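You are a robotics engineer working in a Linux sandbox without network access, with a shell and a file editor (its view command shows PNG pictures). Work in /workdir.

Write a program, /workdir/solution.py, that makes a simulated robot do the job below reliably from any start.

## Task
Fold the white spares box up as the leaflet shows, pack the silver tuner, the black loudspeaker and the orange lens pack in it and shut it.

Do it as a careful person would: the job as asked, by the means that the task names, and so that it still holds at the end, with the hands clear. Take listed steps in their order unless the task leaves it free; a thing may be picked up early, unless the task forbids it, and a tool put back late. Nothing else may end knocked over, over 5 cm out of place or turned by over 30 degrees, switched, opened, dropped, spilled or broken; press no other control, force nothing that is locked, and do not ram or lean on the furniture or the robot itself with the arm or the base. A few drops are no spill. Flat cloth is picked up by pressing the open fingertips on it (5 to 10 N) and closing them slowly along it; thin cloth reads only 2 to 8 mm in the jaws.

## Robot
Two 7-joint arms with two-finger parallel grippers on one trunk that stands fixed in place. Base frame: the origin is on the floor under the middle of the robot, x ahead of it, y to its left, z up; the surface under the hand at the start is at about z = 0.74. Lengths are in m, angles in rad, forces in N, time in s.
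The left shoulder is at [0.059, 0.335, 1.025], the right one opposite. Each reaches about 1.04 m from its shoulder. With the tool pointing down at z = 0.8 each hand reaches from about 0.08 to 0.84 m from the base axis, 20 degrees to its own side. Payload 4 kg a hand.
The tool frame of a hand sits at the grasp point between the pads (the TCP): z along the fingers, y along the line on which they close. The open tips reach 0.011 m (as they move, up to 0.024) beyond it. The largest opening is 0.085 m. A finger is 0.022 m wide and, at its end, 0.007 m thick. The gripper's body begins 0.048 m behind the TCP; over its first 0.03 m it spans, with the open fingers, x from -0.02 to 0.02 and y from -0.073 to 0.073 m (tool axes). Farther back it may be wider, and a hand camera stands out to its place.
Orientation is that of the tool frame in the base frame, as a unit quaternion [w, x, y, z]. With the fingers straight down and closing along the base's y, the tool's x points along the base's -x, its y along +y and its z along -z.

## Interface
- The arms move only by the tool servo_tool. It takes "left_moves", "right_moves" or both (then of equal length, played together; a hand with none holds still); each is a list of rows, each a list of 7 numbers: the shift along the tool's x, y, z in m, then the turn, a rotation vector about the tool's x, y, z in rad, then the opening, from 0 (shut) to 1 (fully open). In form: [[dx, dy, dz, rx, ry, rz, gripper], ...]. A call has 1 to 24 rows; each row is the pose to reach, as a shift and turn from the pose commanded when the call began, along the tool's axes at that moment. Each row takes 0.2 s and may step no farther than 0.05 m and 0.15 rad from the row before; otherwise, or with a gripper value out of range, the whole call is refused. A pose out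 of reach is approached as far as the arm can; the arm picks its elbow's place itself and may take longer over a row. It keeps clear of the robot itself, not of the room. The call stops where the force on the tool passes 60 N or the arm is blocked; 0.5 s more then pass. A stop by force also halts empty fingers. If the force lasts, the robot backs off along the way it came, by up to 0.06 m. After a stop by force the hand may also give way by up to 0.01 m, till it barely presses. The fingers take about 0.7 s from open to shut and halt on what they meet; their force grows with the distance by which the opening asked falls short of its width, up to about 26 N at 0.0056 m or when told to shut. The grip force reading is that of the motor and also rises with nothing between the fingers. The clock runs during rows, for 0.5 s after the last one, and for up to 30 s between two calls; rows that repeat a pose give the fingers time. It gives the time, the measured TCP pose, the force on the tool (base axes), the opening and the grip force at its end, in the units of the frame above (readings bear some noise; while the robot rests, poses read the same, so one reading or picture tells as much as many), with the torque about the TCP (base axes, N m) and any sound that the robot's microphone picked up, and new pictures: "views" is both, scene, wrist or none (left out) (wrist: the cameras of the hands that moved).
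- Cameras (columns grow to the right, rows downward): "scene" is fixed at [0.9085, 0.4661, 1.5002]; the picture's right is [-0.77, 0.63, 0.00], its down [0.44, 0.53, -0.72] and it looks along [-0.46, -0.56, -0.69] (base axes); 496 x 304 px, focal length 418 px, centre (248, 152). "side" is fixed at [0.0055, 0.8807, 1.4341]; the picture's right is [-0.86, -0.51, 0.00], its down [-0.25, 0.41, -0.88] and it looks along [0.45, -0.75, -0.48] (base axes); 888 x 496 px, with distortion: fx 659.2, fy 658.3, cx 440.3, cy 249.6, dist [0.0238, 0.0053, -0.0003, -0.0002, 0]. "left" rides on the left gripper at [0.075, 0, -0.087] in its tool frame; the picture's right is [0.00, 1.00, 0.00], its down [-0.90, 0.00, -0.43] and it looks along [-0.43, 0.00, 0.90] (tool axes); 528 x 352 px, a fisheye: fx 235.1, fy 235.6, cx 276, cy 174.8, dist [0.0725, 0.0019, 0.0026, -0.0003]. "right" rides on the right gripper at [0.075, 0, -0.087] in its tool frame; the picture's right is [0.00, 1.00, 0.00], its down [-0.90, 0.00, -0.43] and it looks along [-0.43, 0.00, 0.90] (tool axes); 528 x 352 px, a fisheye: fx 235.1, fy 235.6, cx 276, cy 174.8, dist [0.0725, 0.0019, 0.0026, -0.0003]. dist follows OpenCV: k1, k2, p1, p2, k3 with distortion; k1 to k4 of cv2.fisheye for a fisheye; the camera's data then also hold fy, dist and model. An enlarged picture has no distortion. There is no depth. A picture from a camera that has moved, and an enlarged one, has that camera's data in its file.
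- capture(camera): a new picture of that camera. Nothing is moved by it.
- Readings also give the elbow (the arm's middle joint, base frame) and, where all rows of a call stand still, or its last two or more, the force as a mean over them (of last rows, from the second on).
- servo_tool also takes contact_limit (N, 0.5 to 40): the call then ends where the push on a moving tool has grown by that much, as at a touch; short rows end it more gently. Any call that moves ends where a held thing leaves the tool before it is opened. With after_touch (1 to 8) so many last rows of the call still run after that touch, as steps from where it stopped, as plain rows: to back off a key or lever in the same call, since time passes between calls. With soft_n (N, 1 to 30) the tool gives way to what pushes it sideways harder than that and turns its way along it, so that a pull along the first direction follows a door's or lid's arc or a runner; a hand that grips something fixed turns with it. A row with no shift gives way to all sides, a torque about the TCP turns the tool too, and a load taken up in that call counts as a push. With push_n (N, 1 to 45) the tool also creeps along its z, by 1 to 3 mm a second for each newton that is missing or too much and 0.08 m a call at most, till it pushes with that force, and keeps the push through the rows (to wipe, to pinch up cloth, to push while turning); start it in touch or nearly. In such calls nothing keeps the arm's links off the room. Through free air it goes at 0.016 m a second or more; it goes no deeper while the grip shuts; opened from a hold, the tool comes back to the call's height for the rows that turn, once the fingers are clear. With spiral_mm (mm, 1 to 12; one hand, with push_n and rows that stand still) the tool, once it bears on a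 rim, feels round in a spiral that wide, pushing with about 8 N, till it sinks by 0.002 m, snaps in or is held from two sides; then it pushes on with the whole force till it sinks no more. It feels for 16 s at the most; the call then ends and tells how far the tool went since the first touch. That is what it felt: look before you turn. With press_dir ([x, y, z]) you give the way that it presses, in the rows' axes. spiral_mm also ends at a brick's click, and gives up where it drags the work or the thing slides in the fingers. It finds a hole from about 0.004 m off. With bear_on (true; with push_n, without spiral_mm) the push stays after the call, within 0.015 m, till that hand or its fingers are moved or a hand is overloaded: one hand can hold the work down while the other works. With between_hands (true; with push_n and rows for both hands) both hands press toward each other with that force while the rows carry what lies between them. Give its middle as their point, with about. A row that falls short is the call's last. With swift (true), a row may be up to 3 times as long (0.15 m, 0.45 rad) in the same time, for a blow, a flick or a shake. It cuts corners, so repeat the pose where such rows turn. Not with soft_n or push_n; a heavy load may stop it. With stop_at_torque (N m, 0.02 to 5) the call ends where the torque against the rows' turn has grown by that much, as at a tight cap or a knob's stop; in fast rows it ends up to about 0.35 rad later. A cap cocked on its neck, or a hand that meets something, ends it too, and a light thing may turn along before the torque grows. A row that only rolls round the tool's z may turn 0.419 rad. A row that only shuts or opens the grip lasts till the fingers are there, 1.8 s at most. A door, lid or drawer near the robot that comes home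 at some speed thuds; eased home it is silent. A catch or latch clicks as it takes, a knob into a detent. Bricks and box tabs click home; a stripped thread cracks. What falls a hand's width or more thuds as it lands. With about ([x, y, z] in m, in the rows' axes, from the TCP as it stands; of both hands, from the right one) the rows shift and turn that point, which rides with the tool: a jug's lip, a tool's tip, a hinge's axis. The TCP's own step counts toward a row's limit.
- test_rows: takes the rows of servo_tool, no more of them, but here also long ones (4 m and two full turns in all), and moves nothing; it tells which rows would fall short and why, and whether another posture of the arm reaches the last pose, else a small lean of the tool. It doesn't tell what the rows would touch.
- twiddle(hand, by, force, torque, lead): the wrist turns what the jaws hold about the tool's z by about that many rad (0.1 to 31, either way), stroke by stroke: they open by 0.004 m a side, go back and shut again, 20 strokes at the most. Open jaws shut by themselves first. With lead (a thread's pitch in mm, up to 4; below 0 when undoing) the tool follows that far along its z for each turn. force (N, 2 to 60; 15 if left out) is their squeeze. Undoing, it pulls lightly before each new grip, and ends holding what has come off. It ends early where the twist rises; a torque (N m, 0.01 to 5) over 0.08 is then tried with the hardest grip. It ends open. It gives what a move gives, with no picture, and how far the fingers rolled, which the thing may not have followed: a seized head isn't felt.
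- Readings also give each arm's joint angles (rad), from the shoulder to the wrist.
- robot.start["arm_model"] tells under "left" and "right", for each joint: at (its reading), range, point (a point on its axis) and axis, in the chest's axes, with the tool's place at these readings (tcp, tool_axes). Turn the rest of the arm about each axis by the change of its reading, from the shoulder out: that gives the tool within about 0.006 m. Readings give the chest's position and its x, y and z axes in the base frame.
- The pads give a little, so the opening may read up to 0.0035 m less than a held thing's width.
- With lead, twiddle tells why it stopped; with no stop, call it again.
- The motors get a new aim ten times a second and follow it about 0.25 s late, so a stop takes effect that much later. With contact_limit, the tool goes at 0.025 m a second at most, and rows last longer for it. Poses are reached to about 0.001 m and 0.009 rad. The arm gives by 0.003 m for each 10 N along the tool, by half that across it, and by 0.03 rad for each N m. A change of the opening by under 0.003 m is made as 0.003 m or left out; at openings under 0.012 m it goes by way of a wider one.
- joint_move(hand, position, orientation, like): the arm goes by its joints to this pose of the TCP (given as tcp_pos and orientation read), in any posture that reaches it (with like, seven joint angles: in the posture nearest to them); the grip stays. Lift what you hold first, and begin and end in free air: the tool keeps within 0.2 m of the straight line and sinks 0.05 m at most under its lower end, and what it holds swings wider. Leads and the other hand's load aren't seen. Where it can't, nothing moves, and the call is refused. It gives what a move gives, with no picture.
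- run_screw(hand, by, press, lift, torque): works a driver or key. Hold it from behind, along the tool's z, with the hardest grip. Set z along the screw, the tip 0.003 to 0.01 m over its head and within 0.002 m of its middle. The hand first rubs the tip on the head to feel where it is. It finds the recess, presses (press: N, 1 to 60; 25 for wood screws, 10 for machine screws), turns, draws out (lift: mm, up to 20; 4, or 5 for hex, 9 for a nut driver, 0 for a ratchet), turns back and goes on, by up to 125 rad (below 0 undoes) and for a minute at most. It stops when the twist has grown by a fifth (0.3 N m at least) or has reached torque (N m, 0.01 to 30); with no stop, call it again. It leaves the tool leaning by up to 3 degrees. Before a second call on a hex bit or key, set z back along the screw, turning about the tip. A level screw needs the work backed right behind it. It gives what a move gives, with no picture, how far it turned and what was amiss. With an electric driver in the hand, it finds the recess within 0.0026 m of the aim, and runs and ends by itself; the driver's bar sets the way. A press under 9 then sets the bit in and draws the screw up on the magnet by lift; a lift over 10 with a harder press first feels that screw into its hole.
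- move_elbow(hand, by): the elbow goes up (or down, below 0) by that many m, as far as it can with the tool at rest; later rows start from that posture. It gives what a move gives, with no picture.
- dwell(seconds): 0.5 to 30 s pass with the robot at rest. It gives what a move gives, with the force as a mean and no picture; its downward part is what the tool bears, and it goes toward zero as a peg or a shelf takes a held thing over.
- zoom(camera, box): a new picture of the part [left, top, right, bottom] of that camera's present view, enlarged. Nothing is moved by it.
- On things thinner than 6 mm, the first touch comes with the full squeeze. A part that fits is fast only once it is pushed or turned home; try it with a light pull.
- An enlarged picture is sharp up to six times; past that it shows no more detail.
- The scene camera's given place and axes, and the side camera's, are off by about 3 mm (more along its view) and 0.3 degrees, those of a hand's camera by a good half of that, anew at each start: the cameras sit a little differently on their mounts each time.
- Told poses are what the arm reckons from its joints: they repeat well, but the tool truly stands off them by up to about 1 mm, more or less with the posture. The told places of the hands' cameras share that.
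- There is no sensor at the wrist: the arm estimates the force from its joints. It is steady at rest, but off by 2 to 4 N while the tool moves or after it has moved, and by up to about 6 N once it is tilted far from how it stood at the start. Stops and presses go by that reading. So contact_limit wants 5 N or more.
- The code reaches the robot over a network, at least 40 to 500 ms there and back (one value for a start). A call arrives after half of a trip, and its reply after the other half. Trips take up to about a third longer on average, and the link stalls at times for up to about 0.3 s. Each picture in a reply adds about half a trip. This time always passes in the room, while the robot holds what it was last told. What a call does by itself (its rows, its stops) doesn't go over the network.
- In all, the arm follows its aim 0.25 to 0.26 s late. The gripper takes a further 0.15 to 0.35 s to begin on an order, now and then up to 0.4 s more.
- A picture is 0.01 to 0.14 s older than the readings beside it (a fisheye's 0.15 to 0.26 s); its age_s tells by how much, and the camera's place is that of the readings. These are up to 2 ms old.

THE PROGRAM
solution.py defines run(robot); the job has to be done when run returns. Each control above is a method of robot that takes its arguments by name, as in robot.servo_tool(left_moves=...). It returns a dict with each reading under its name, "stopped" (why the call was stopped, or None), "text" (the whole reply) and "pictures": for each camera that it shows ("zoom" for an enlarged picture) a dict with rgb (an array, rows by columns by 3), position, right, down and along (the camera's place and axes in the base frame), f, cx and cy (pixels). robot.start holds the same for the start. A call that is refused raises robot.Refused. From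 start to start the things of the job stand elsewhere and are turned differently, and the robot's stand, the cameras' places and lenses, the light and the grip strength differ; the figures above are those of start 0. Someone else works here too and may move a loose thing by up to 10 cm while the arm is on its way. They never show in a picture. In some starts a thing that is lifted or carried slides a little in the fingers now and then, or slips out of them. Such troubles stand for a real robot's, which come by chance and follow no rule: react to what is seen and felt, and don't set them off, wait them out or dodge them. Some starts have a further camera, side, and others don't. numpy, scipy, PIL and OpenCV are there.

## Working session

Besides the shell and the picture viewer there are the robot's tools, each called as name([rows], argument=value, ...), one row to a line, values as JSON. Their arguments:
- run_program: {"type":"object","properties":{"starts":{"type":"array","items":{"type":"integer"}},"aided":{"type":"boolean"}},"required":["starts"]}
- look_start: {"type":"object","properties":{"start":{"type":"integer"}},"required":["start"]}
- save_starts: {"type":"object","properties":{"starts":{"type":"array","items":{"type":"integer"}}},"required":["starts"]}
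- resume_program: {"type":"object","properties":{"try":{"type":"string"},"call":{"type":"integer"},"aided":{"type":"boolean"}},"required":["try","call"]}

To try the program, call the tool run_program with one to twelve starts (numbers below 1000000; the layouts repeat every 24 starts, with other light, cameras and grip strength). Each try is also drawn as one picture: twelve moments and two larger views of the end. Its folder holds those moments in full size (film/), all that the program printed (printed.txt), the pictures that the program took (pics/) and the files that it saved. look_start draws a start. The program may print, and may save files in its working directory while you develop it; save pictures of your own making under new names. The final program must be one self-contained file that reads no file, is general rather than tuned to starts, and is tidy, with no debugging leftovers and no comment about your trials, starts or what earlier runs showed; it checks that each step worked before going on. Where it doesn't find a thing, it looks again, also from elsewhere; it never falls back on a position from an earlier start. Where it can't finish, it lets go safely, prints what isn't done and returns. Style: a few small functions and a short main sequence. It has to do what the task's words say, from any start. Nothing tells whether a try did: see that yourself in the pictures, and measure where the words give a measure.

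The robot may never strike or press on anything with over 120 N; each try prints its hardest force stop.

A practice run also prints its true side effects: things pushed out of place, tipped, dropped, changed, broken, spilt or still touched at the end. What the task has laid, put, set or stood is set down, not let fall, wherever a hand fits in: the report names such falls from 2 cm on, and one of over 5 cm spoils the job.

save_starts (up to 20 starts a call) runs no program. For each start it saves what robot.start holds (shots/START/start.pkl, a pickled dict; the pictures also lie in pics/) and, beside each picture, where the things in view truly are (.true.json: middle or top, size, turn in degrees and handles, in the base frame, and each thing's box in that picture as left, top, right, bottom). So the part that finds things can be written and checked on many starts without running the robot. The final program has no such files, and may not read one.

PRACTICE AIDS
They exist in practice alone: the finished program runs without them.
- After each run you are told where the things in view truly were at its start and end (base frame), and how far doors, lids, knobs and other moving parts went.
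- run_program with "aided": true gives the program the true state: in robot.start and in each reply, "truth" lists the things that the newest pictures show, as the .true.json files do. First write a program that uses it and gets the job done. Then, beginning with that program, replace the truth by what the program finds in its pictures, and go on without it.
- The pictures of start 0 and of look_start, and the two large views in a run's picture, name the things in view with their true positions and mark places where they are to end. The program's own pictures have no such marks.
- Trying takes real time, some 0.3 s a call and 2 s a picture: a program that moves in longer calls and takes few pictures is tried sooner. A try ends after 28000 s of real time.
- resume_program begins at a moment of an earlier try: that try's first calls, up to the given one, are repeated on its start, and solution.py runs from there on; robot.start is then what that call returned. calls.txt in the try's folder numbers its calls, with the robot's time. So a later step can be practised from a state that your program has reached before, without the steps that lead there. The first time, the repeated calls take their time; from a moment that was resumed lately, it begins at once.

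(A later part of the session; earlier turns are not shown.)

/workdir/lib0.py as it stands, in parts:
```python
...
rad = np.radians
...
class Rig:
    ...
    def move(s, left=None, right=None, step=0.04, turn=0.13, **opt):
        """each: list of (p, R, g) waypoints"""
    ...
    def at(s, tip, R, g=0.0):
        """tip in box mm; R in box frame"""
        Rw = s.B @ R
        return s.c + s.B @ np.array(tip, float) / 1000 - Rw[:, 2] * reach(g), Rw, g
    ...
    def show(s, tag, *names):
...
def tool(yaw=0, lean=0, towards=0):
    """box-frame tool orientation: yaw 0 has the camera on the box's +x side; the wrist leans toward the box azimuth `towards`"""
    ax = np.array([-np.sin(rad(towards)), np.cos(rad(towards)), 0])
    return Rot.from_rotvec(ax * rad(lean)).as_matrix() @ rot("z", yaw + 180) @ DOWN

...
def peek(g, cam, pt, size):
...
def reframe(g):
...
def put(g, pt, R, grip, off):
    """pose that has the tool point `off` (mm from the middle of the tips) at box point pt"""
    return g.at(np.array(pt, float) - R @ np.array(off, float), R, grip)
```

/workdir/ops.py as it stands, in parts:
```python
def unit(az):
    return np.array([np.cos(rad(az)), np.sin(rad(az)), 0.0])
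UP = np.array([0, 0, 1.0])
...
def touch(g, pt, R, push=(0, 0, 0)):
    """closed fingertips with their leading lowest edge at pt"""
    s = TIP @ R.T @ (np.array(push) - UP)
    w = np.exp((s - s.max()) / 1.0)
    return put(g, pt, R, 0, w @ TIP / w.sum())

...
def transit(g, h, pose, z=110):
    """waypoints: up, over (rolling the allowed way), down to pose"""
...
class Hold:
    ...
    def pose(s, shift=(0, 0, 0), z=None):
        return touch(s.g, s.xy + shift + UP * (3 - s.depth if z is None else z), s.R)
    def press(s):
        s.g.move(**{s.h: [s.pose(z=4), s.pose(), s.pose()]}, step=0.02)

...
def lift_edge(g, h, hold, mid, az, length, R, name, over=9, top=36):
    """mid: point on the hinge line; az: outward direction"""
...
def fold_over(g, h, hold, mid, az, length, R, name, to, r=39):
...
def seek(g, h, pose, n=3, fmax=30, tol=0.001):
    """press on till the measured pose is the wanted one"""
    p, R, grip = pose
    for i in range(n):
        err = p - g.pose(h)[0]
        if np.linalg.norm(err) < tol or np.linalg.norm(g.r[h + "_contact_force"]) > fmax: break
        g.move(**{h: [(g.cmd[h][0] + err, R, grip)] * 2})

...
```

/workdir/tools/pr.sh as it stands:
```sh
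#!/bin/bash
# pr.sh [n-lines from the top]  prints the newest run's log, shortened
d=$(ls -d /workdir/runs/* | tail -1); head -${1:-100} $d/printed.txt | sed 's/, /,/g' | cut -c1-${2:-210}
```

View /workdir/runs/035_start0/film.png

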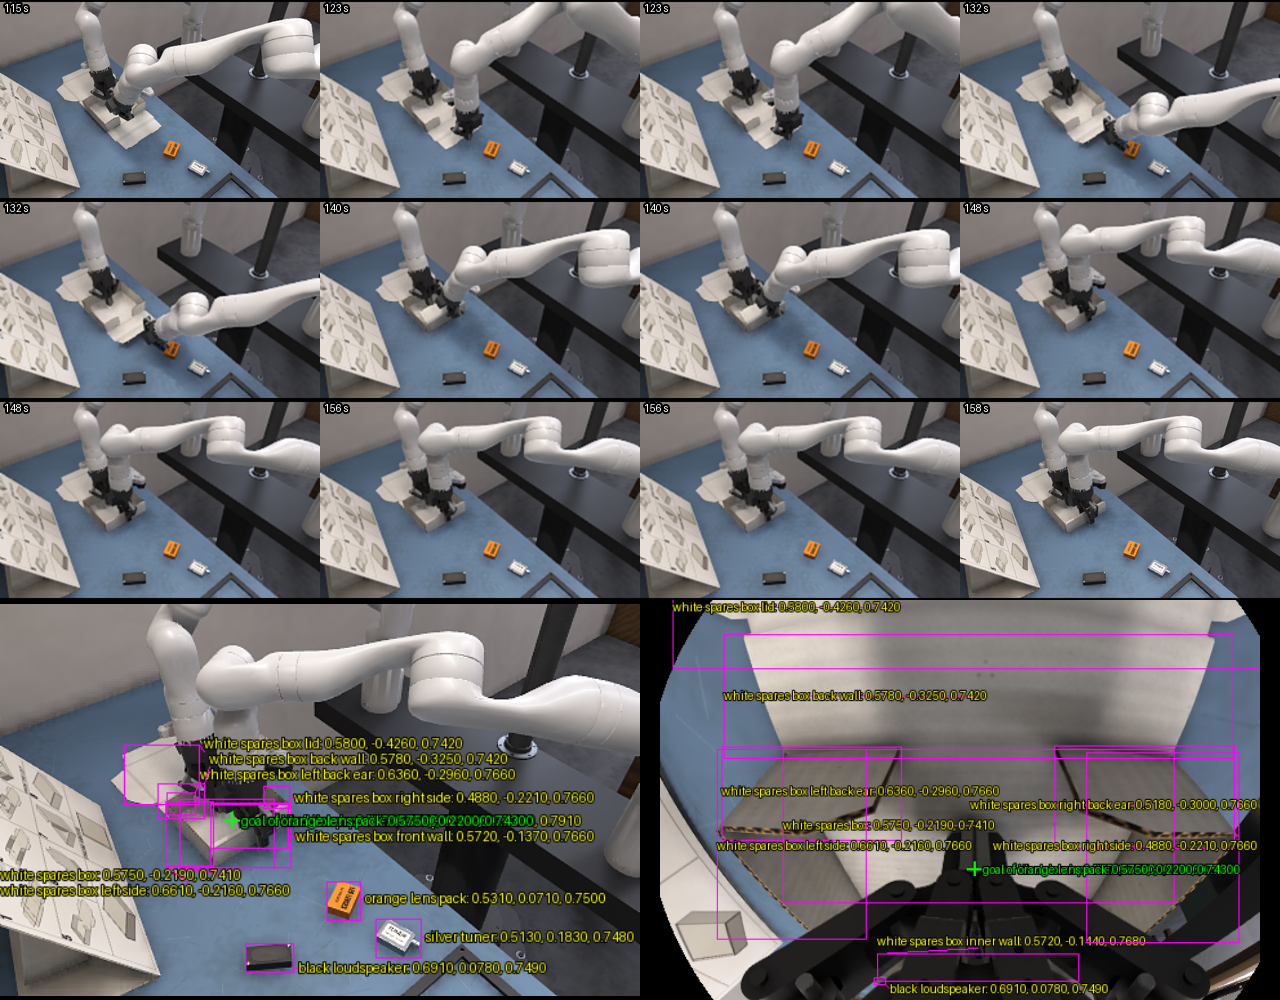

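```bash
cd /workdir
tail -3 runs/036_start0/calls.txt
cat > e.py <<'E'
def run(robot):
    g = Rig(robot); reframe(g)
    H = Hold(g, "left", (0, -10), -90, 0, lean=20)
    R = tool(-270)
    P = lambda r, a, dz=0: touch(g, [0, 81.5 + r * np.cos(rad(a)), r * np.sin(rad(a)) + dz], R, (0, -1, 0))
    g.move(right=transit(g, "right", P(256, 0, 20), 75))
    g.move(left=transit(g, "left", H.pose(z=20), 70)); H.press(); reframe(g)
    g.move(right=[P(252, 0, 6), P(250, 0, -2), P(237, 0, -2), P(237, 0, -2)], step=0.008); g.show("in")
    for a in (3, 6, 12, 18, 24):
        g.move(right=[P(237, a, -2)], step=0.008); g.show("up")
    for a in (32, 40, 50, 60, 70, 80, 88, 92):
        g.move(right=[P(241, a, -min(18, a - 20))], step=0.012); g.show("arc")
    g.move(right=[P(241, a, -18) for a in (80, 70, 60, 50, 40)] + [P(270, 35, -10)]); g.show("rel")
    R = tool(-270, 20, 90)
    Q = lambda r, a, dz=0: touch(g, [0, 81.5 + r * np.cos(rad(a)), r * np.sin(rad(a)) + 3 + dz], R)
    g.move(right=[Q(270, 40, 60), Q(230, 62, 30), Q(200, 60)])
    g.move(right=[Q(190, a) for a in (50, 40, 30, 20, 10, 0)] + [Q(190, 0, -15)] * 2); g.show("flat")
    g.move(left=[H.pose(z=10), H.pose(z=40)]); g.show("tip")
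    g.move(left=[H.pose(z=120)]); g.show("tip")
    g.call("capture", camera="side")
    g.move(right=[Q(190, a) for a in (0, 10, 20, 30, 40, 50)] + [Q(210, 50, 50)]); g.show("free")
    g.call("capture", camera="side")
E
cat lib0.py ops.py e.py > solution.py
```

```text
90 168.3 s servo_tool
91 169.5 s servo_tool
92 169.5 s zoom
```

resume_program(try="036_start0", call=91, aided=true)

```text
start 0: the program ran to its end; ended at 207 s after 25 calls; force stops 0; side effects: none; picture: runs/037_start0/film.png
truly, at the start (base frame, m): white spares box middle [0.559, -0.215, 0.741], turned -179.0 degrees; silver tuner middle [0.513, 0.183, 0.748], turned 106.0 degrees; white spares box inside top [0.559, -0.217, 0.743], turned -179.0 degrees; black loudspeaker middle [0.691, 0.078, 0.749], turned -34.0 degrees; orange lens pack middle [0.531, 0.071, 0.75], turned 28.0 degrees; white spares box right back ear middle [0.45, -0.323, 0.741], turned to 0.0 degrees (shut 90.0, open 0.0); white spares box right side middle [0.448, -0.217, 0.741], turned to 0.0 degrees (shut 90.0, open 0.0); white spares box back wall middle [0.561, -0.321, 0.741], turned to -0.0 degrees (shut 90.0, open 0.0); white spares box right lid wing middle [0.462, -0.428, 0.741], turned to 0.0 degrees (shut 90.0, open 0.0); black panel frame middle [0.516, 0.365, 0.744], turned -90.0 degrees; white spares box lid middle [0.563, -0.422, 0.741], turned to 0.0 degrees (shut 90.0, open 0.0); white spares box right front ear middle [0.446, -0.11, 0.741], turned to -0.0 degrees (shut 90.0, open 0.0); white spares box front wall middle [0.557, -0.109, 0.741], turned to -0.0 degrees (shut 90.0, open 0.0); white spares box left back ear middle [0.672, -0.319, 0.741], turned to 0.0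 degrees (shut 90.0, open 0.0); white spares box left side middle [0.67, -0.213, 0.741], turned to 0.0 degrees (shut 90.0, open 0.0); small diffuser middle [0.696, 0.355, 0.761], turned -90.0 degrees
truly, at the end (base frame, m): white spares box middle [0.576, -0.22, 0.742], turned -178.0 degrees; silver tuner middle [0.513, 0.183, 0.748], turned 106.0 degrees; white spares box inside top [0.576, -0.222, 0.743], turned -178.0 degrees; black loudspeaker middle [0.691, 0.078, 0.749], turned -34.0 degrees; orange lens pack middle [0.531, 0.071, 0.75], turned 28.0 degrees; white spares box wall top middle [0.574, -0.142, 0.791], turned to 88.5 degrees (shut 90.0, open 0.0); white spares box inner wall middle [0.574, -0.146, 0.767], turned to 90.6 degrees (shut 90.0, open 0.0); white spares box front wall middle [0.574, -0.138, 0.766], turned to 89.4 degrees (shut 90.0, open 0.0); white spares box left side middle [0.662, -0.218, 0.766], turned to 90.0 degrees (shut 90.0, open 0.0); white spares box right front ear middle [0.517, -0.144, 0.766], turned to 89.6 degrees (shut 90.0, open 0.0); white spares box right side middle [0.49, -0.223, 0.766], turned to 90.0 degrees (shut 90.0, open 0.0); white spares box left back ear middle [0.637, -0.297, 0.767], turned to 88.6 degrees (shut 90.0, open 0.0); white spares box right back ear middle [0.519, -0.301, 0.767], turned to 87.2 degrees (shut 90.0, open 0.0); white spares box back wall middle [0.579, -0.327, 0.742], turned to -1.0 degrees (shut 90.0, open 0.0); white spares box lid middle [0.582, -0.427, 0.749], turned to 6.0 degrees (shut 90.0, open 0.0); white spares box lid flap middle [0.585, -0.523, 0.758], turned to 1.2 degrees (shut 90.0, open 0.0)
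truly, parts that move: white spares box right back ear turns from 90 (shut) to 0 (open) degrees: 0 at the start, 0 to 87.2 on the way, 87.2 at the end; white spares box right side turns from 90 (shut) to 0 (open) degrees: 0 at the start, 0 to 90 on the way, 90 at the end; white spares box back wall turns from 90 (shut) to 0 (open) degrees: -0 at the start, -1 to 10.1 on the way, -1 at the end; white spares box right lid wing turns from 90 (shut) to 0 (open) degrees: 0 at the start, 0 to 0.2 on the way, 0.2 at the end; white spares box lid turns from 90 (shut) to 0 (open) degrees: 0 at the start, -0.3 to 50.1 on the way, 6 at the end; white spares box right front ear turns from 90 (shut) to 0 (open) degrees: -0 at the start, -0 to 90.1 on the way, 89.6 at the end; white spares box front wall turns from 90 (shut) to 0 (open) degrees: -0 at the start, -0 to 90.5 on the way, 89.4 at the end; white spares box left back ear turns from 90 (shut) to 0 (open) degrees: 0 at the start, 0 to 88.6 on the way, 88.6 at the end
[4] 178s in: L[-0.0, -3.8, 2.6] F[3, -3, 19] R[-0.1, 335.0, -0.5] F[-2, 7, 0] box[0, 0, 1] y-178 t0 WT=89 RBE=87 LBE=89 IW=90 FW=89 RS=90 RFE=90 LS=90 
[5] 179s up: L[-0.0, -3.8, 2.6] F[3, -3, 19] R[0.0, 334.6, 12.2] F[-3, 6, 1] box[0, 0, 1] y-178 t0 L=2 
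[6] 180s up: L[-0.0, -3.8, 2.6] F[3, -3, 19] R[-0.2, 333.5, 24.4] F[0, 8, 0] box[0, 0, 1] y-178 t0 BW=3 L=4 
[7] 181s up: L[-0.1, -3.8, 2.6] F[3, -3, 19] R[-0.1, 329.5, 49.0] F[0, 6, 0] box[0, 0, 1] y-178 t0 BW=5 L=8 
[8] 182s up: L[-0.2, -3.9, 2.6] F[3, -3, 19] R[-0.6, 322.7, 73.5] F[-1, 5, 0] box[0, 0, 1] y-178 t0 BW=8 L=12 LF=2 
[9] 184s up: L[-0.3, -3.9, 2.6] F[3, -3, 19] R[-0.4, 313.0, 96.3] F[0, 6, 4] box[-1, 0, 1] y-178 t0 BW=10 L=16 
[10] 185s arc: L[-0.3, -3.9, 2.6] F[3, -3, 18] R[-0.3, 300.5, 118.2] F[-2, 5, 3] box[-1, 0, 1] y-178 t0 L=24 
[11] 186s arc: L[-0.4, -3.9, 2.6] F[3, -3, 19] R[-0.6, 279.6, 138.9] F[-1, 3, 3] box[-1, 0, 1] y-178 t0 BW=4 L=40 
[12] 187s arc: L[-0.4, -3.8, 2.6] F[3, -3, 19] R[-0.8, 247.4, 168.0] F[0, 3, 3] box[-1, 0, 1] y-178 t0 BW=6 L=50 
[13] 190s arc: L[-0.6, -3.6, 2.4] F[2, -2, 19] R[-1.1, 213.0, 191.4] F[0, 1, 1] box[-1, 0, 1] y-178 t0 BW=0 L=12 
[14] 191s arc: L[-0.6, -3.6, 2.4] F[1, -2, 19] R[-1.5, 174.6, 209.3] F[0, -2, 2] box[-1, 0, 1] y-178 t0 
[15] 192s arc: L[-0.6, -3.5, 2.4] F[1, -2, 18] R[-1.7, 134.1, 219.9] F[-1, 0, 1] box[-1, 0, 1] y-178 t0 
[16] 194s arc: L[-0.6, -3.5, 2.4] F[1, -2, 18] R[-1.0, 100.6, 222.7] F[-1, -1, 0] box[-1, 0, 1] y-178 t0 
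[17] 194s arc: L[-0.6, -3.5, 2.4] F[1, -2, 18] R[-1.3, 84.5, 222.9] F[-2, 0, 2] box[-1, 0, 1] y-178 t0 
[18] 197s rel: L[-0.7, -3.4, 2.4] F[2, -2, 19] R[-1.5, 313.5, 145.3] F[0, -1, 0] box[-1, 0, 1] y-178 t0 
[20] 202s flat: L[-0.8, -3.3, 2.5] F[0, 0, 18] R[-0.7, 262.0, 5.4] F[4, -1, 25] box[-1, 0, 1] y-178 t0 L=-0 
[21] 203s tip: L[-1.1, -4.1, 42.0] F[-1, 1, -1] R[-0.8, 262.0, 5.4] F[5, -1, 26] box[-1, 0, 2] y-178 t0 
[22] 204s tip: L[-0.1, -4.6, 122.0] F[-1, 0, -2] R[-0.8, 262.0, 5.4] F[5, -1, 26] box[-1, 0, 2] y-178 t0 
[24] 206s free: L[-1.0, -4.0, 121.3] F[-1, 1, -1] R[-1.6, 206.3, 217.4] F[-1, 0, 1] box[-1, 0, 2] y-178 t0 L=6
```

```bash
cd /workdir
cat >> ops.py <<'E'

class Span(Hold):
    def pose(s, shift=(0, 0, 0), z=None):
        return s.g.at(s.xy + shift + UP * (2 + (3 - s.depth if z is None else z)), s.R, 1.0)
E
cat > e.py <<'E'
def run(robot):
    g = Rig(robot); reframe(g)
    H = Span(g, "left", (0, 111), 0, 0, lean=10, depth=22)
    R = tool(0, 8, 90)
    g.move(right=transit(g, "right", touch(g, [134, 215, 20], R, (-1, 0, 0)), 75))
    g.move(left=transit(g, "left", H.pose(z=20), 70)); H.press(); reframe(g); g.show("hold")
    lift_edge(g, "right", H, (82, 215), 0, 42, R, "right lid wing", over=8); reframe(g)
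    fold_over(g, "right", H, (82, 215), 0, 42, R, "right lid wing", 170, r=33); reframe(g)
    R = tool(-180, 8, 90)
    g.move(right=transit(g, "right", g.at([0, 290, 80], tool(-90, 15, 90)), 75))
    g.move(right=transit(g, "right", touch(g, [-134, 215, 20], R, (1, 0, 0)), 75))
    lift_edge(g, "right", H, (-82, 215), 180, 42, R, "left lid wing", over=8); reframe(g)
    fold_over(g, "right", H, (-82, 215), 180, 42, R, "left lid wing", 170, r=33); reframe(g)
    R = tool(-270, 0, 90)
    g.move(right=transit(g, "right", touch(g, [0, 334, 20], R, (0, -1, 0)), 75))
    lift_edge(g, "right", H, (0, 283.6), 90, 40.4, R, "lid flap", over=8); reframe(g)
    fold_over(g, "right", H, (0, 283.6), 90, 40.4, R, "lid flap", 175, r=32); reframe(g)
    g.move(left=[H.pose(z=10), H.pose(z=70)]); g.show("end")
E
cat lib0.py ops.py e.py > solution.py
```

```text
(no output)
```

resume_program(try="036_start0", call=91, aided=true)

```text
start 0: the program crashed; ended at 182 s after 4 calls; force stops 0; side effects: none; picture: runs/038_start0/film.png
truly, at the start (base frame, m): white spares box middle [0.559, -0.215, 0.741], turned -179.0 degrees; silver tuner middle [0.513, 0.183, 0.748], turned 106.0 degrees; white spares box inside top [0.559, -0.217, 0.743], turned -179.0 degrees; black loudspeaker middle [0.691, 0.078, 0.749], turned -34.0 degrees; orange lens pack middle [0.531, 0.071, 0.75], turned 28.0 degrees; white spares box right back ear middle [0.45, -0.323, 0.741], turned to 0.0 degrees (shut 90.0, open 0.0); white spares box right side middle [0.448, -0.217, 0.741], turned to 0.0 degrees (shut 90.0, open 0.0); white spares box back wall middle [0.561, -0.321, 0.741], turned to -0.0 degrees (shut 90.0, open 0.0); white spares box right lid wing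 middle [0.462, -0.428, 0.741], turned to 0.0 degrees (shut 90.0, open 0.0); black panel frame middle [0.516, 0.365, 0.744], turned -90.0 degrees; white spares box lid middle [0.563, -0.422, 0.741], turned to 0.0 degrees (shut 90.0, open 0.0); white spares box right front ear middle [0.446, -0.11, 0.741], turned to -0.0 degrees (shut 90.0, open 0.0); white spares box front wall middle [0.557, -0.109, 0.741], turned to -0.0 degrees (shut 90.0, open 0.0); white spares box left back ear middle [0.672, -0.319, 0.741], turned to 0.0 degrees (shut 90.0, open 0.0); white spares box left side middle [0.67, -0.213, 0.741], turned to 0.0 degrees (shut 90.0, open 0.0); small diffuser middle [0.696, 0.355, 0.761], turned -90.0 degrees
truly, at the end (base frame, m): white spares box middle [0.574, -0.218, 0.742], turned -178.0 degrees; silver tuner middle [0.513, 0.183, 0.748], turned 106.0 degrees; white spares box inside top [0.574, -0.22, 0.743], turned -178.0 degrees; black loudspeaker middle [0.691, 0.078, 0.749], turned -34.0 degrees; orange lens pack middle [0.531, 0.071, 0.75], turned 28.0 degrees; white spares box right lid wing middle [0.479, -0.432, 0.742], turned to 0.0 degrees (shut 90.0, open 0.0); white spares box wall top middle [0.571, -0.14, 0.791], turned to 88.6 degrees (shut 90.0, open 0.0); white spares box inner wall middle [0.572, -0.144, 0.767], turned to 90.5 degrees (shut 90.0, open 0.0); white spares box front wall middle [0.571, -0.137, 0.766], turned to 89.4 degrees (shut 90.0, open 0.0); white spares box right side middle [0.487, -0.221, 0.766], turned to 90.0 degrees (shut 90.0, open 0.0); white spares box left side middle [0.66, -0.216, 0.766], turned to 90.0 degrees (shut 90.0, open 0.0); white spares box right back ear middle [0.517, -0.3, 0.766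], turned to 87.2 degrees (shut 90.0, open 0.0); white spares box left back ear middle [0.635, -0.296, 0.766], turned to 88.6 degrees (shut 90.0, open 0.0); white spares box lid middle [0.58, -0.426, 0.742], turned to 0.0 degrees (shut 90.0, open 0.0); white spares box back wall middle [0.577, -0.325, 0.742], turned to -0.0 degrees (shut 90.0, open 0.0); white spares box lid flap middle [0.582, -0.522, 0.742], turned to 0.0 degrees (shut 90.0, open 0.0)
truly, parts that move: white spares box right back ear turns from 90 (shut) to 0 (open) degrees: 0 at the start, 0 to 87.2 on the way, 87.2 at the end; white spares box right side turns from 90 (shut) to 0 (open) degrees: 0 at the start, 0 to 90 on the way, 90 at the end; white spares box back wall turns from 90 (shut) to 0 (open) degrees: -0 at the start, -0 to -0 on the way, -0 at the end; white spares box right lid wing turns from 90 (shut) to 0 (open) degrees: 0 at the start, 0 to 0 on the way, 0 at the end; white spares box lid turns from 90 (shut) to 0 (open) degrees: 0 at the start, 0 to 0 on the way, 0 at the end; white spares box right front ear turns from 90 (shut) to 0 (open) degrees: -0 at the start, -0 to -0 on the way, -0 at the end; white spares box front wall turns from 90 (shut) to 0 (open) degrees: -0 at the start, -0 to 89.4 on the way, 89.4 at the end; white spares box left back ear turns from 90 (shut) to 0 (open) degrees: 0 at the start, 0 to 88.6 on the way, 88.6 at the end
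Traceback (most recent call last):
  File "solution.py", line 303, in run
    g.move(left=transit(g, "left", H.pose(z=20), 70)); H.press(); reframe(g); g.show("hold")
    ~~~~~~^^^^^^^^^^^^^^^^^^^^^^^^^^^^^^^^^^^^^^^^^^^
  File "solution.py", line 75, in move
    if "out of reach" in r["text"] and s.strict: raise RuntimeError([l for l in r["text"].split("\n") if "out of reach" in l])
                                                 ^^^^^^^^^^^^^^^^^^^^^^^^^^^^^^^^^^^^^^^^^^^^^^^^^^^^^^^^^^^^^^^^^^^^^^^^^^^^^
RuntimeError: ['left hand out of reach, approached as far as the arm can: row 4 (row 4: joint 4 at its end (1 is at the shoulder); short by 0.013 m and 0.0 rad)']
```

```bash
cd /workdir; tools/pr.sh 24
```

```text
Traceback (most recent call last):
  File "solution.py",line 303,in run
    g.move(left=transit(g,"left",H.pose(z=20),70)); H.press(); reframe(g); g.show("hold")
    ~~~~~~^^^^^^^^^^^^^^^^^^^^^^^^^^^^^^^^^^^^^^^^^^^
  File "solution.py",line 75,in move
    if "out of reach" in r["text"] and s.strict: raise RuntimeError([l for l in r["text"].split("\n") if "out of reach" in l])
                                                 ^^^^^^^^^^^^^^^^^^^^^^^^^^^^^^^^^^^^^^^^^^^^^^^^^^^^^^^^^^^^^^^^^^^^^^^^^^^^^
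RuntimeError: ['left hand out of reach,approached as far as the arm can: row 4 (row 4: joint 4 at its end (1 is at the shoulder); short by 0.013 m and 0.0 rad)']
```

```bash
cd /workdir; python3 - <<'E'
s=open('e.py').read()
s=s.replace("""    H = Span(g, "left", (0, 111), 0, 0, lean=10, depth=22)
""","""    g.move(left=[g.at([0, -78.5, 70], tool(0), 0.4), g.at([0, -78.5, 20], tool(0), 0.4), g.at([0, -78.5, 20], tool(0), 0)])
    g.move(left=[g.at([40, -188.5, 20], tool(0), 0)], right=[g.at([0, 100, 120], tool(-270))], step=0.02); g.show("drag")
    g.move(left=[g.at([40, -188.5, 20], tool(0), 0.4)] * 3 + [g.at([40, -188.5, 80], tool(0), 0.4)]); reframe(g)
    H = Span(g, "left", (0, 111), 0, 0, lean=15, depth=22)
""")
open('e.py','w').write(s)
E
cat lib0.py ops.py e.py > solution.py
```

```text
(no output)
```

resume_program(try="036_start0", call=91, aided=true)

```text
start 0: the program ran to its end; ended at 243 s after 35 calls; force stops 0; side effects: none; picture: runs/039_start0/film.png
truly, at the start (base frame, m): white spares box middle [0.559, -0.215, 0.741], turned -179.0 degrees; silver tuner middle [0.513, 0.183, 0.748], turned 106.0 degrees; white spares box inside top [0.559, -0.217, 0.743], turned -179.0 degrees; black loudspeaker middle [0.691, 0.078, 0.749], turned -34.0 degrees; orange lens pack middle [0.531, 0.071, 0.75], turned 28.0 degrees; white spares box right back ear middle [0.45, -0.323, 0.741], turned to 0.0 degrees (shut 90.0, open 0.0); white spares box right side middle [0.448, -0.217, 0.741], turned to 0.0 degrees (shut 90.0, open 0.0); white spares box back wall middle [0.561, -0.321, 0.741], turned to -0.0 degrees (shut 90.0, open 0.0); white spares box right lid wing middle [0.462, -0.428, 0.741], turned to 0.0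 degrees (shut 90.0, open 0.0); black panel frame middle [0.516, 0.365, 0.744], turned -90.0 degrees; white spares box lid middle [0.563, -0.422, 0.741], turned to 0.0 degrees (shut 90.0, open 0.0); white spares box right front ear middle [0.446, -0.11, 0.741], turned to -0.0 degrees (shut 90.0, open 0.0); white spares box front wall middle [0.557, -0.109, 0.741], turned to -0.0 degrees (shut 90.0, open 0.0); white spares box left back ear middle [0.672, -0.319, 0.741], turned to 0.0 degrees (shut 90.0, open 0.0); white spares box left side middle [0.67, -0.213, 0.741], turned to 0.0 degrees (shut 90.0, open 0.0); small diffuser middle [0.696, 0.355, 0.761], turned -90.0 degrees
truly, at the end (base frame, m): white spares box middle [0.54, -0.116, 0.742], turned -179.0 degrees; silver tuner middle [0.513, 0.183, 0.748], turned 106.0 degrees; white spares box inside top [0.54, -0.117, 0.743], turned -179.0 degrees; black loudspeaker middle [0.691, 0.078, 0.749], turned -34.0 degrees; orange lens pack middle [0.531, 0.071, 0.75], turned 28.0 degrees; white spares box back wall middle [0.541, -0.222, 0.742], turned to -0.0 degrees (shut 90.0, open 0.0); white spares box lid flap middle [0.544, -0.397, 0.762], turned to 95.8 degrees (shut 90.0, open 0.0); white spares box right back ear middle [0.482, -0.196, 0.766], turned to 87.0 degrees (shut 90.0, open 0.0); white spares box left back ear middle [0.6, -0.194, 0.766], turned to 88.4 degrees (shut 90.0, open 0.0); white spares box lid middle [0.543, -0.323, 0.741], turned to 0.0 degrees (shut 90.0, open 0.0); white spares box left side middle [0.626, -0.115, 0.766], turned to 90.0 degrees (shut 90.0, open 0.0); white spares box right side middle [0.453, -0.117, 0.766], turned to 90.0 degrees (shut 90.0, open 0.0); white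 spares box left lid wing middle [0.644, -0.325, 0.742], turned to 0.2 degrees (shut 90.0, open 0.0); white spares box right lid wing middle [0.442, -0.328, 0.742], turned to 0.4 degrees (shut 90.0, open 0.0); white spares box wall top middle [0.539, -0.037, 0.791], turned to 87.3 degrees (shut 90.0, open 0.0); white spares box inner wall middle [0.539, -0.041, 0.767], turned to 91.8 degrees (shut 90.0, open 0.0)
truly, parts that move: white spares box right back ear turns from 90 (shut) to 0 (open) degrees: 0 at the start, 0 to 87.2 on the way, 87 at the end; white spares box right side turns from 90 (shut) to 0 (open) degrees: 0 at the start, 0 to 90 on the way, 90 at the end; white spares box back wall turns from 90 (shut) to 0 (open) degrees: -0 at the start, -0 to 0.1 on the way, -0 at the end; white spares box right lid wing turns from 90 (shut) to 0 (open) degrees: 0 at the start, 0 to 0.4 on the way, 0.4 at the end; white spares box lid turns from 90 (shut) to 0 (open) degrees: 0 at the start, -0.1 to 0 on the way, 0 at the end; white spares box right front ear turns from 90 (shut) to 0 (open) degrees: -0 at the start, -0 to -0 on the way, -0 at the end; white spares box front wall turns from 90 (shut) to 0 (open) degrees: -0 at the start, -0 to 89.5 on the way, 89.4 at the end; white spares box left back ear turns from 90 (shut) to 0 (open) degrees: 0 at the start, 0 to 88.6 on the way, 88.4 at the end
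3.0, 210.9, 0.1] F[11, 0, 9] box[0, 0, 1] y-178 t0 RLW=-0 
[11] 194s up: L[-2.0, 111.6, 5.3] F[-2, -3, 25] R[119.9, 210.4, 21.6] F[-1, 0, -1] box[-1, 1, 1] y-177 t0 RLW=0 
[12] 196s rel: L[-2.1, 111.9, 5.1] F[6, -8, 27] R[142.3, 210.2, 17.5] F[-2, 0, 0] box[-1, 1, 1] y-177 t0 RLW=0 
[13] 198s p2: L[-1.8, 111.9, 5.0] F[3, -4, 25] R[115.9, 210.3, 20.0] F[0, -1, 1] box[-1, 1, 1] y-177 t0 RLW=0 
[14] 200s over: L[-0.7, 111.1, 5.0] F[3, -4, 25] R[59.9, 210.2, 9.1] F[0, 0, 2] box[0, 0, 1] y-177 t0 RLW=0 
[15] 203s rel: L[-0.7, 111.2, 5.0] F[3, -4, 25] R[131.6, 209.9, 61.5] F[-2, 0, 2] box[0, 0, 1] y-177 t0 RLW=0 
[18] 213s low: L[-0.8, 111.1, 5.0] F[3, -3, 25] R[-143.6, 209.4, -0.2] F[-1, -1, 2] box[-1, 0, 1] y-177 t0 LLW=0 
[19] 214s in: L[-2.8, 114.2, 4.7] F[11, -8, 29] R[-134.2, 212.4, 0.1] F[-14, 0, 0] box[-4, 3, 1] y-178 t0 LLW=0 
[20] 216s up: L[-4.2, 115.3, 4.6] F[9, -4, 27] R[-121.4, 210.2, 20.9] F[-2, 0, 1] box[-6, 4, 1] y-179 t0 LLW=0 
[21] 217s rel: L[-4.3, 114.3, 4.9] F[0, -2, 25] R[-144.0, 209.1, 17.1] F[-1, 0, 0] box[-6, 4, 1] y-179 t0 LLW=0 
[22] 219s p2: L[-1.9, 110.2, 4.9] F[2, -3, 25] R[-118.4, 210.0, 19.8] F[-3, 0, 0] box[0, 0, 1] y-179 t0 LLW=0 
[23] 222s over: L[-2.0, 109.9, 4.9] F[2, -3, 25] R[-61.3, 210.1, 9.1] F[-1, 1, 1] box[0, 0, 1] y-179 t0 LLW=0 
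[24] 224s rel: L[-2.0, 109.9, 4.9] F[1, -2, 24] R[-134.2, 209.5, 59.9] F[-1, 0, 2] box[0, 0, 1] y-179 t0 LLW=0 
[26] 229s low: L[-2.0, 109.9, 4.8] F[2, -3, 25] R[-1.0, 342.2, -0.6] F[0, 1, 6] box[0, 0, 1] y-179 t0 LF=0 
[27] 230s in: L[-2.5, 113.6, 4.1] F[7, -13, 28] R[-1.5, 335.5, -0.4] F[-1, 13, 2] box[0, 0, 1] y-179 t0 LF=-0 
[28] 232s up: L[-2.7, 114.2, 4.1] F[6, -12, 27] R[-1.6, 329.3, 21.6] F[-2, 12, 2] box[0, 0, 1] y-179 t0 LF=32 
[29] 233s rel: L[-3.0, 112.8, 4.1] F[4, -5, 25] R[-1.0, 342.4, 14.8] F[-3, 0, 1] box[0, 0, 1] y-179 t0 LF=12 
[30] 235s p2: L[-2.7, 112.6, 4.1] F[4, -5, 25] R[-0.5, 324.1, 22.3] F[0, 10, 4] box[0, 0, 1] y-179 t0 LF=45 
[31] 238s over: L[-2.7, 112.5, 4.1] F[4, -5, 25] R[-1.6, 262.4, 7.2] F[-2, 0, 4] box[0, 0, 1] y-179 t0 LF=172 
[32] 238s seek: L[-2.7, 112.5, 4.1] F[4, -4, 25] R[-1.0, 262.9, 6.5] F[-4, -1, 5] box[0, 0, 1] y-179 t0 LF=172 
[33] 240s seek: L[-2.7, 112.5, 4.1] F[4, -5, 25] R[-0.1, 263.3, 6.8] F[-5, -1, 5] box[0, 0, 1] y-179 t0 LF=172 
[34] 242s rel: L[-2.8, 112.6, 4.1] F[4, -5, 24] R[-1.4, 335.0, 60.8] F[-1, 0, 0] box[-1, 1, 1] y-179 t0 LF=96 
[35] 243s end: L[-0.8, 110.2, 71.1] F[0, 1, 0] R[-1.4, 334.5, 60.0] F[-1, 0, 0] box[1, -1, 2] y-179 t0
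```

```bash
cd /workdir; tools/pr.sh 24
```

```text
[2] 173s drag: L[40.2,-188.9,20.1] F[1,2,-1] R[-0.7,99.7,120.8] F[0,1,0] box[39,-112,2] y-178 t0 WT=89 RBE=87 LBE=89 IW=92 FW=90 RS=90 LS=90 
[8] 190s hold: L[-0.5,110.8,5.1] F[5,-6,27] R[146.0,208.0,21.8] F[-2,0,2] box[0,0,1] y-178 t0 
[9] 192s low: L[-0.6,110.9,5.1] F[5,-5,27] R[141.2,210.4,0.2] F[0,0,5] box[0,0,1] y-178 t0 RLW=0 
[10] 193s in: L[-0.9,111.1,5.1] F[0,-5,26] R[133.0,210.9,0.1] F[11,0,9] box[0,0,1] y-178 t0 RLW=-0 
[11] 194s up: L[-2.0,111.6,5.3] F[-2,-3,25] R[119.9,210.4,21.6] F[-1,0,-1] box[-1,1,1] y-177 t0 RLW=0 
[12] 196s rel: L[-2.1,111.9,5.1] F[6,-8,27] R[142.3,210.2,17.5] F[-2,0,0] box[-1,1,1] y-177 t0 RLW=0 
[13] 198s p2: L[-1.8,111.9,5.0] F[3,-4,25] R[115.9,210.3,20.0] F[0,-1,1] box[-1,1,1] y-177 t0 RLW=0 
[14] 200s over: L[-0.7,111.1,5.0] F[3,-4,25] R[59.9,210.2,9.1] F[0,0,2] box[0,0,1] y-177 t0 RLW=0 
[15] 203s rel: L[-0.7,111.2,5.0] F[3,-4,25] R[131.6,209.9,61.5] F[-2,0,2] box[0,0,1] y-177 t0 RLW=0 
[18] 213s low: L[-0.8,111.1,5.0] F[3,-3,25] R[-143.6,209.4,-0.2] F[-1,-1,2] box[-1,0,1] y-177 t0 LLW=0 
[19] 214s in: L[-2.8,114.2,4.7] F[11,-8,29] R[-134.2,212.4,0.1] F[-14,0,0] box[-4,3,1] y-178 t0 LLW=0 
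[20] 216s up: L[-4.2,115.3,4.6] F[9,-4,27] R[-121.4,210.2,20.9] F[-2,0,1] box[-6,4,1] y-179 t0 LLW=0 
[21] 217s rel: L[-4.3,114.3,4.9] F[0,-2,25] R[-144.0,209.1,17.1] F[-1,0,0] box[-6,4,1] y-179 t0 LLW=0 
[22] 219s p2: L[-1.9,110.2,4.9] F[2,-3,25] R[-118.4,210.0,19.8] F[-3,0,0] box[0,0,1] y-179 t0 LLW=0 
[23] 222s over: L[-2.0,109.9,4.9] F[2,-3,25] R[-61.3,210.1,9.1] F[-1,1,1] box[0,0,1] y-179 t0 LLW=0 
[24] 224s rel: L[-2.0,109.9,4.9] F[1,-2,24] R[-134.2,209.5,59.9] F[-1,0,2] box[0,0,1] y-179 t0 LLW=0 
[26] 229s low: L[-2.0,109.9,4.8] F[2,-3,25] R[-1.0,342.2,-0.6] F[0,1,6] box[0,0,1] y-179 t0 LF=0 
[27] 230s in: L[-2.5,113.6,4.1] F[7,-13,28] R[-1.5,335.5,-0.4] F[-1,13,2] box[0,0,1] y-179 t0 LF=-0 
[28] 232s up: L[-2.7,114.2,4.1] F[6,-12,27] R[-1.6,329.3,21.6] F[-2,12,2] box[0,0,1] y-179 t0 LF=32 
[29] 233s rel: L[-3.0,112.8,4.1] F[4,-5,25] R[-1.0,342.4,14.8] F[-3,0,1] box[0,0,1] y-179 t0 LF=12 
[30] 235s p2: L[-2.7,112.6,4.1] F[4,-5,25] R[-0.5,324.1,22.3] F[0,10,4] box[0,0,1] y-179 t0 LF=45 
[31] 238s over: L[-2.7,112.5,4.1] F[4,-5,25] R[-1.6,262.4,7.2] F[-2,0,4] box[0,0,1] y-179 t0 LF=172 
[32] 238s seek: L[-2.7,112.5,4.1] F[4,-4,25] R[-1.0,262.9,6.5] F[-4,-1,5] box[0,0,1] y-179 t0 LF=172 
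[33] 240s seek: L[-2.7,112.5,4.1] F[4,-5,25] R[-0.1,263.3,6.8] F[-5,-1,5] box[0,0,1] y-179 t0 LF=172 
```

```bash
cd /workdir; grep -n "" runs/039_start0/calls.txt | sed -n '98,104p'; cat > e.py <<'E'
def run(robot):
    g = Rig(robot); reframe(g); g.show("s")
    p, R = g.cmd["right"]
    for k in range(1, 9):
        g.move(right=[(p + UP * 0.001 * k, R, 0)]); g.show("up " + str(g.T["right lid wing"]["now"]) + " " + str(g.T["lid"]["now"]))
        if k == 1: peek(g, "right", [122, 210, 2], 60)
    print(g.T["right lid wing"])
E
cat lib0.py ops.py e.py > solution.py
```

```text
98:98 188.2 s servo_tool
99:99 189.6 s servo_tool
100:100 191.5 s servo_tool
101:101 192.7 s servo_tool
102:102 194.2 s servo_tool
103:103 195.6 s servo_tool
104:104 198.2 s servo_tool
```

resume_program(try="039_start0", call=101, aided=true)

```text
start 0: the program ran to its end; ended at 199 s after 9 calls; force stops 0; side effects: sb box is still touched; sb box lid is still touched; sb box right dust is still touched; picture: runs/040_start0/film.png
truly, at the start (base frame, m): white spares box middle [0.559, -0.215, 0.741], turned -179.0 degrees; silver tuner middle [0.513, 0.183, 0.748], turned 106.0 degrees; white spares box inside top [0.559, -0.217, 0.743], turned -179.0 degrees; black loudspeaker middle [0.691, 0.078, 0.749], turned -34.0 degrees; orange lens pack middle [0.531, 0.071, 0.75], turned 28.0 degrees; white spares box right back ear middle [0.45, -0.323, 0.741], turned to 0.0 degrees (shut 90.0, open 0.0); white spares box right side middle [0.448, -0.217, 0.741], turned to 0.0 degrees (shut 90.0, open 0.0); white spares box back wall middle [0.561, -0.321, 0.741], turned to -0.0 degrees (shut 90.0, open 0.0); white spares box right lid wing middle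 [0.462, -0.428, 0.741], turned to 0.0 degrees (shut 90.0, open 0.0); black panel frame middle [0.516, 0.365, 0.744], turned -90.0 degrees; white spares box lid middle [0.563, -0.422, 0.741], turned to 0.0 degrees (shut 90.0, open 0.0); white spares box right front ear middle [0.446, -0.11, 0.741], turned to -0.0 degrees (shut 90.0, open 0.0); white spares box front wall middle [0.557, -0.109, 0.741], turned to -0.0 degrees (shut 90.0, open 0.0); white spares box left back ear middle [0.672, -0.319, 0.741], turned to 0.0 degrees (shut 90.0, open 0.0); white spares box left side middle [0.67, -0.213, 0.741], turned to 0.0 degrees (shut 90.0, open 0.0); small diffuser middle [0.696, 0.355, 0.761], turned -90.0 degrees
truly, at the end (base frame, m): white spares box middle [0.533, -0.111, 0.741], turned -177.0 degrees; silver tuner middle [0.513, 0.183, 0.748], turned 106.0 degrees; white spares box inside top [0.533, -0.112, 0.743], turned -177.0 degrees; black loudspeaker middle [0.691, 0.078, 0.749], turned -34.0 degrees; orange lens pack middle [0.531, 0.071, 0.75], turned 28.0 degrees; white spares box back wall middle [0.538, -0.217, 0.741], turned to 0.1 degrees (shut 90.0, open 0.0); white spares box right lid wing middle [0.442, -0.326, 0.743], turned to 5.8 degrees (shut 90.0, open 0.0); white spares box right back ear middle [0.477, -0.193, 0.766], turned to 87.1 degrees (shut 90.0, open 0.0); white spares box left back ear middle [0.595, -0.187, 0.766], turned to 88.5 degrees (shut 90.0, open 0.0); white spares box lid middle [0.542, -0.318, 0.741], turned to -0.0 degrees (shut 90.0, open 0.0); white spares box right side middle [0.446, -0.115, 0.766], turned to 90.0 degrees (shut 90.0, open 0.0); white spares box left side middle [0.619, -0.107, 0.766], turned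 to 90.0 degrees (shut 90.0, open 0.0); white spares box left lid wing middle [0.643, -0.316, 0.742], turned to 0.1 degrees (shut 90.0, open 0.0); white spares box lid flap middle [0.547, -0.414, 0.742], turned to 0.0 degrees (shut 90.0, open 0.0); white spares box inner wall middle [0.529, -0.036, 0.767], turned to 91.8 degrees (shut 90.0, open 0.0); white spares box wall top middle [0.529, -0.032, 0.791], turned to 87.4 degrees (shut 90.0, open 0.0)
truly, parts that move: white spares box right back ear turns from 90 (shut) to 0 (open) degrees: 0 at the start, 0 to 87.2 on the way, 87.1 at the end; white spares box right side turns from 90 (shut) to 0 (open) degrees: 0 at the start, 0 to 90 on the way, 90 at the end; white spares box back wall turns from 90 (shut) to 0 (open) degrees: -0 at the start, -0 to 0.1 on the way, 0.1 at the end; white spares box right lid wing turns from 90 (shut) to 0 (open) degrees: 0 at the start, 0 to 5.8 on the way, 5.8 at the end; white spares box lid turns from 90 (shut) to 0 (open) degrees: 0 at the start, -0.1 to 0 on the way, -0 at the end; white spares box right front ear turns from 90 (shut) to 0 (open) degrees: -0 at the start, -0 to -0 on the way, -0 at the end; white spares box front wall turns from 90 (shut) to 0 (open) degrees: -0 at the start, -0 to 89.5 on the way, 89.4 at the end; white spares box left back ear turns from 90 (shut) to 0 (open) degrees: 0 at the start, 0 to 88.6 on the way, 88.5 at the end
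[0] 193s s: L[0.0, 110.9, 4.9] F[-1, -5, 26] R[134.8, 209.7, 0.0] F[11, 0, 9] box[0, 0, 1] y-178 t0 RBE=87 LBE=88 RS=90 LS=90 IW=92 WT=87 
[1] 193s up 0.0 -0.1: L[-0.2, 111.0, 5.0] F[-1, -5, 25] R[134.5, 210.0, 0.1] F[11, 0, 7] box[0, 0, 1] y-178 t0 
[3] 194s up 0.1 -0.1: L[-0.6, 110.9, 5.4] F[-1, -4, 25] R[133.5, 210.4, -0.0] F[10, 1, 5] box[-1, 0, 1] y-178 t0 
[4] 195s up 0.2 -0.1: L[-0.8, 111.0, 5.4] F[-1, -4, 25] R[133.2, 210.6, -0.0] F[8, 0, 2] box[-1, 1, 1] y-177 t0 
[5] 196s up 0.2 -0.1: L[-0.9, 111.0, 5.4] F[-2, -4, 25] R[133.0, 210.8, 0.0] F[7, 0, 1] box[-1, 1, 1] y-177 t0 
[6] 197s up 2.0 -0.1: L[-1.0, 111.1, 5.4] F[-2, -4, 25] R[132.6, 210.6, 1.6] F[7, 1, 1] box[-1, 1, 1] y-177 t0 RLW=2 
[7] 198s up 2.8 -0.0: L[-1.0, 111.1, 5.4] F[-2, -4, 25] R[132.8, 210.6, 2.0] F[7, 1, 0] box[-1, 1, 1] y-177 t0 
[8] 198s up 3.9 -0.0: L[-1.1, 111.1, 5.4] F[-2, -4, 25] R[132.8, 210.6, 2.9] F[7, 0, 0] box[-1, 1, 1] y-177 t0 RLW=4 
[9] 199s up 5.8 -0.0: L[-1.1, 111.1, 5.4] F[-2, -4, 25] R[132.4, 211.1, 4.2] F[7, 1, 0] box[-1, 1, 1] y-177 t0 RLW=6 
{'name': 'white spares box right lid wing', 'centre': [0.442, -0.326, 0.743], 'handles': [[0.428, -0.337, 0.745]], 'moves': 'turns', 'axis': [-0.05, 1.0, 0.0], 'pivot': [0.46, -0.322, 0.741], 'now': 5.8, 'shut_open': [90.0, 0.0]}
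```

```bash
cd /workdir; cat >> ops.py <<'E'

def pad(g, pt, R, n, w):
    """half-open jaws with the lowest pad corner of the finger that stands toward n at pt"""
    side = np.sign(R[:, 1] @ n)
    c = np.array([[x, side * w / 2, 0] for x in (-11, 11)]); z = (c @ R.T)[:, 2]
    k = np.exp(-(z - z.min()))
    return put(g, pt, R, w / 85, k @ c / k.sum())

def tilt(R, lean, az):
    return Rot.from_rotvec(np.cross(UP, unit(az)) * rad(lean)).as_matrix() @ R

def fold(g, h, mid, az, length, R, name, to, over=9, w=34):
    n = unit(az); mid = np.array([*mid, 0.0]); R = tilt(R, 6, az)
    P = lambda r, z: pad(g, mid + n * r + UP * z, R, n, w)
    A = lambda a, r=length - over: P(r * np.cos(rad(a)) + 1.4 * np.sin(rad(a)), 1.4 + r * np.sin(rad(a)) - 1.4 * np.cos(rad(a)))
    g.move(**{h: transit(g, h, P(length + 8, 15), 70)})
    g.move(**{h: [P(length + 8, 5), P(length + 7, -1), P(length - over, -1), P(length - over, -1)]}, step=0.008); g.show("in", name)
    for a in (10, 20, 40, 60, 90, 130):
        g.move(**{h: [A(a - 10), A(a)]}, step=0.006); g.show(f"a{a}", name)
    g.move(**{h: [A(150), A(to), A(to)]}, step=0.006); g.show("over", name)
    for i in range(3):
        seek(g, h, A(to), 1, 30); g.show("seek", name)
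    g.move(**{h: [A(a) for a in (150, 120, 90)] + [P(8, 65)]}); g.show("rel", name)
E
cat > e.py <<'E'
def run(robot):
    g = Rig(robot); reframe(g)
    H = Span(g, "left", (0, 111), 0, 0, lean=15, depth=24)
    g.move(left=[H.pose(z=20)]); H.press(); reframe(g); g.show("hold")
    fold(g, "right", (82, 215), 0, 42, tool(-270, 8, 90), "right lid wing", 170); reframe(g)
    fold(g, "right", (-82, 215), 180, 42, tool(-270, 8, 90), "left lid wing", 170); reframe(g)
    fold(g, "right", (0, 283.6), 90, 40.4, tool(-180), "lid flap", 175); reframe(g)
    g.move(left=[H.pose(z=10), H.pose(z=70)]); g.show("end")
E
cat lib0.py ops.py e.py > solution.py
```

```text
(no output)
```

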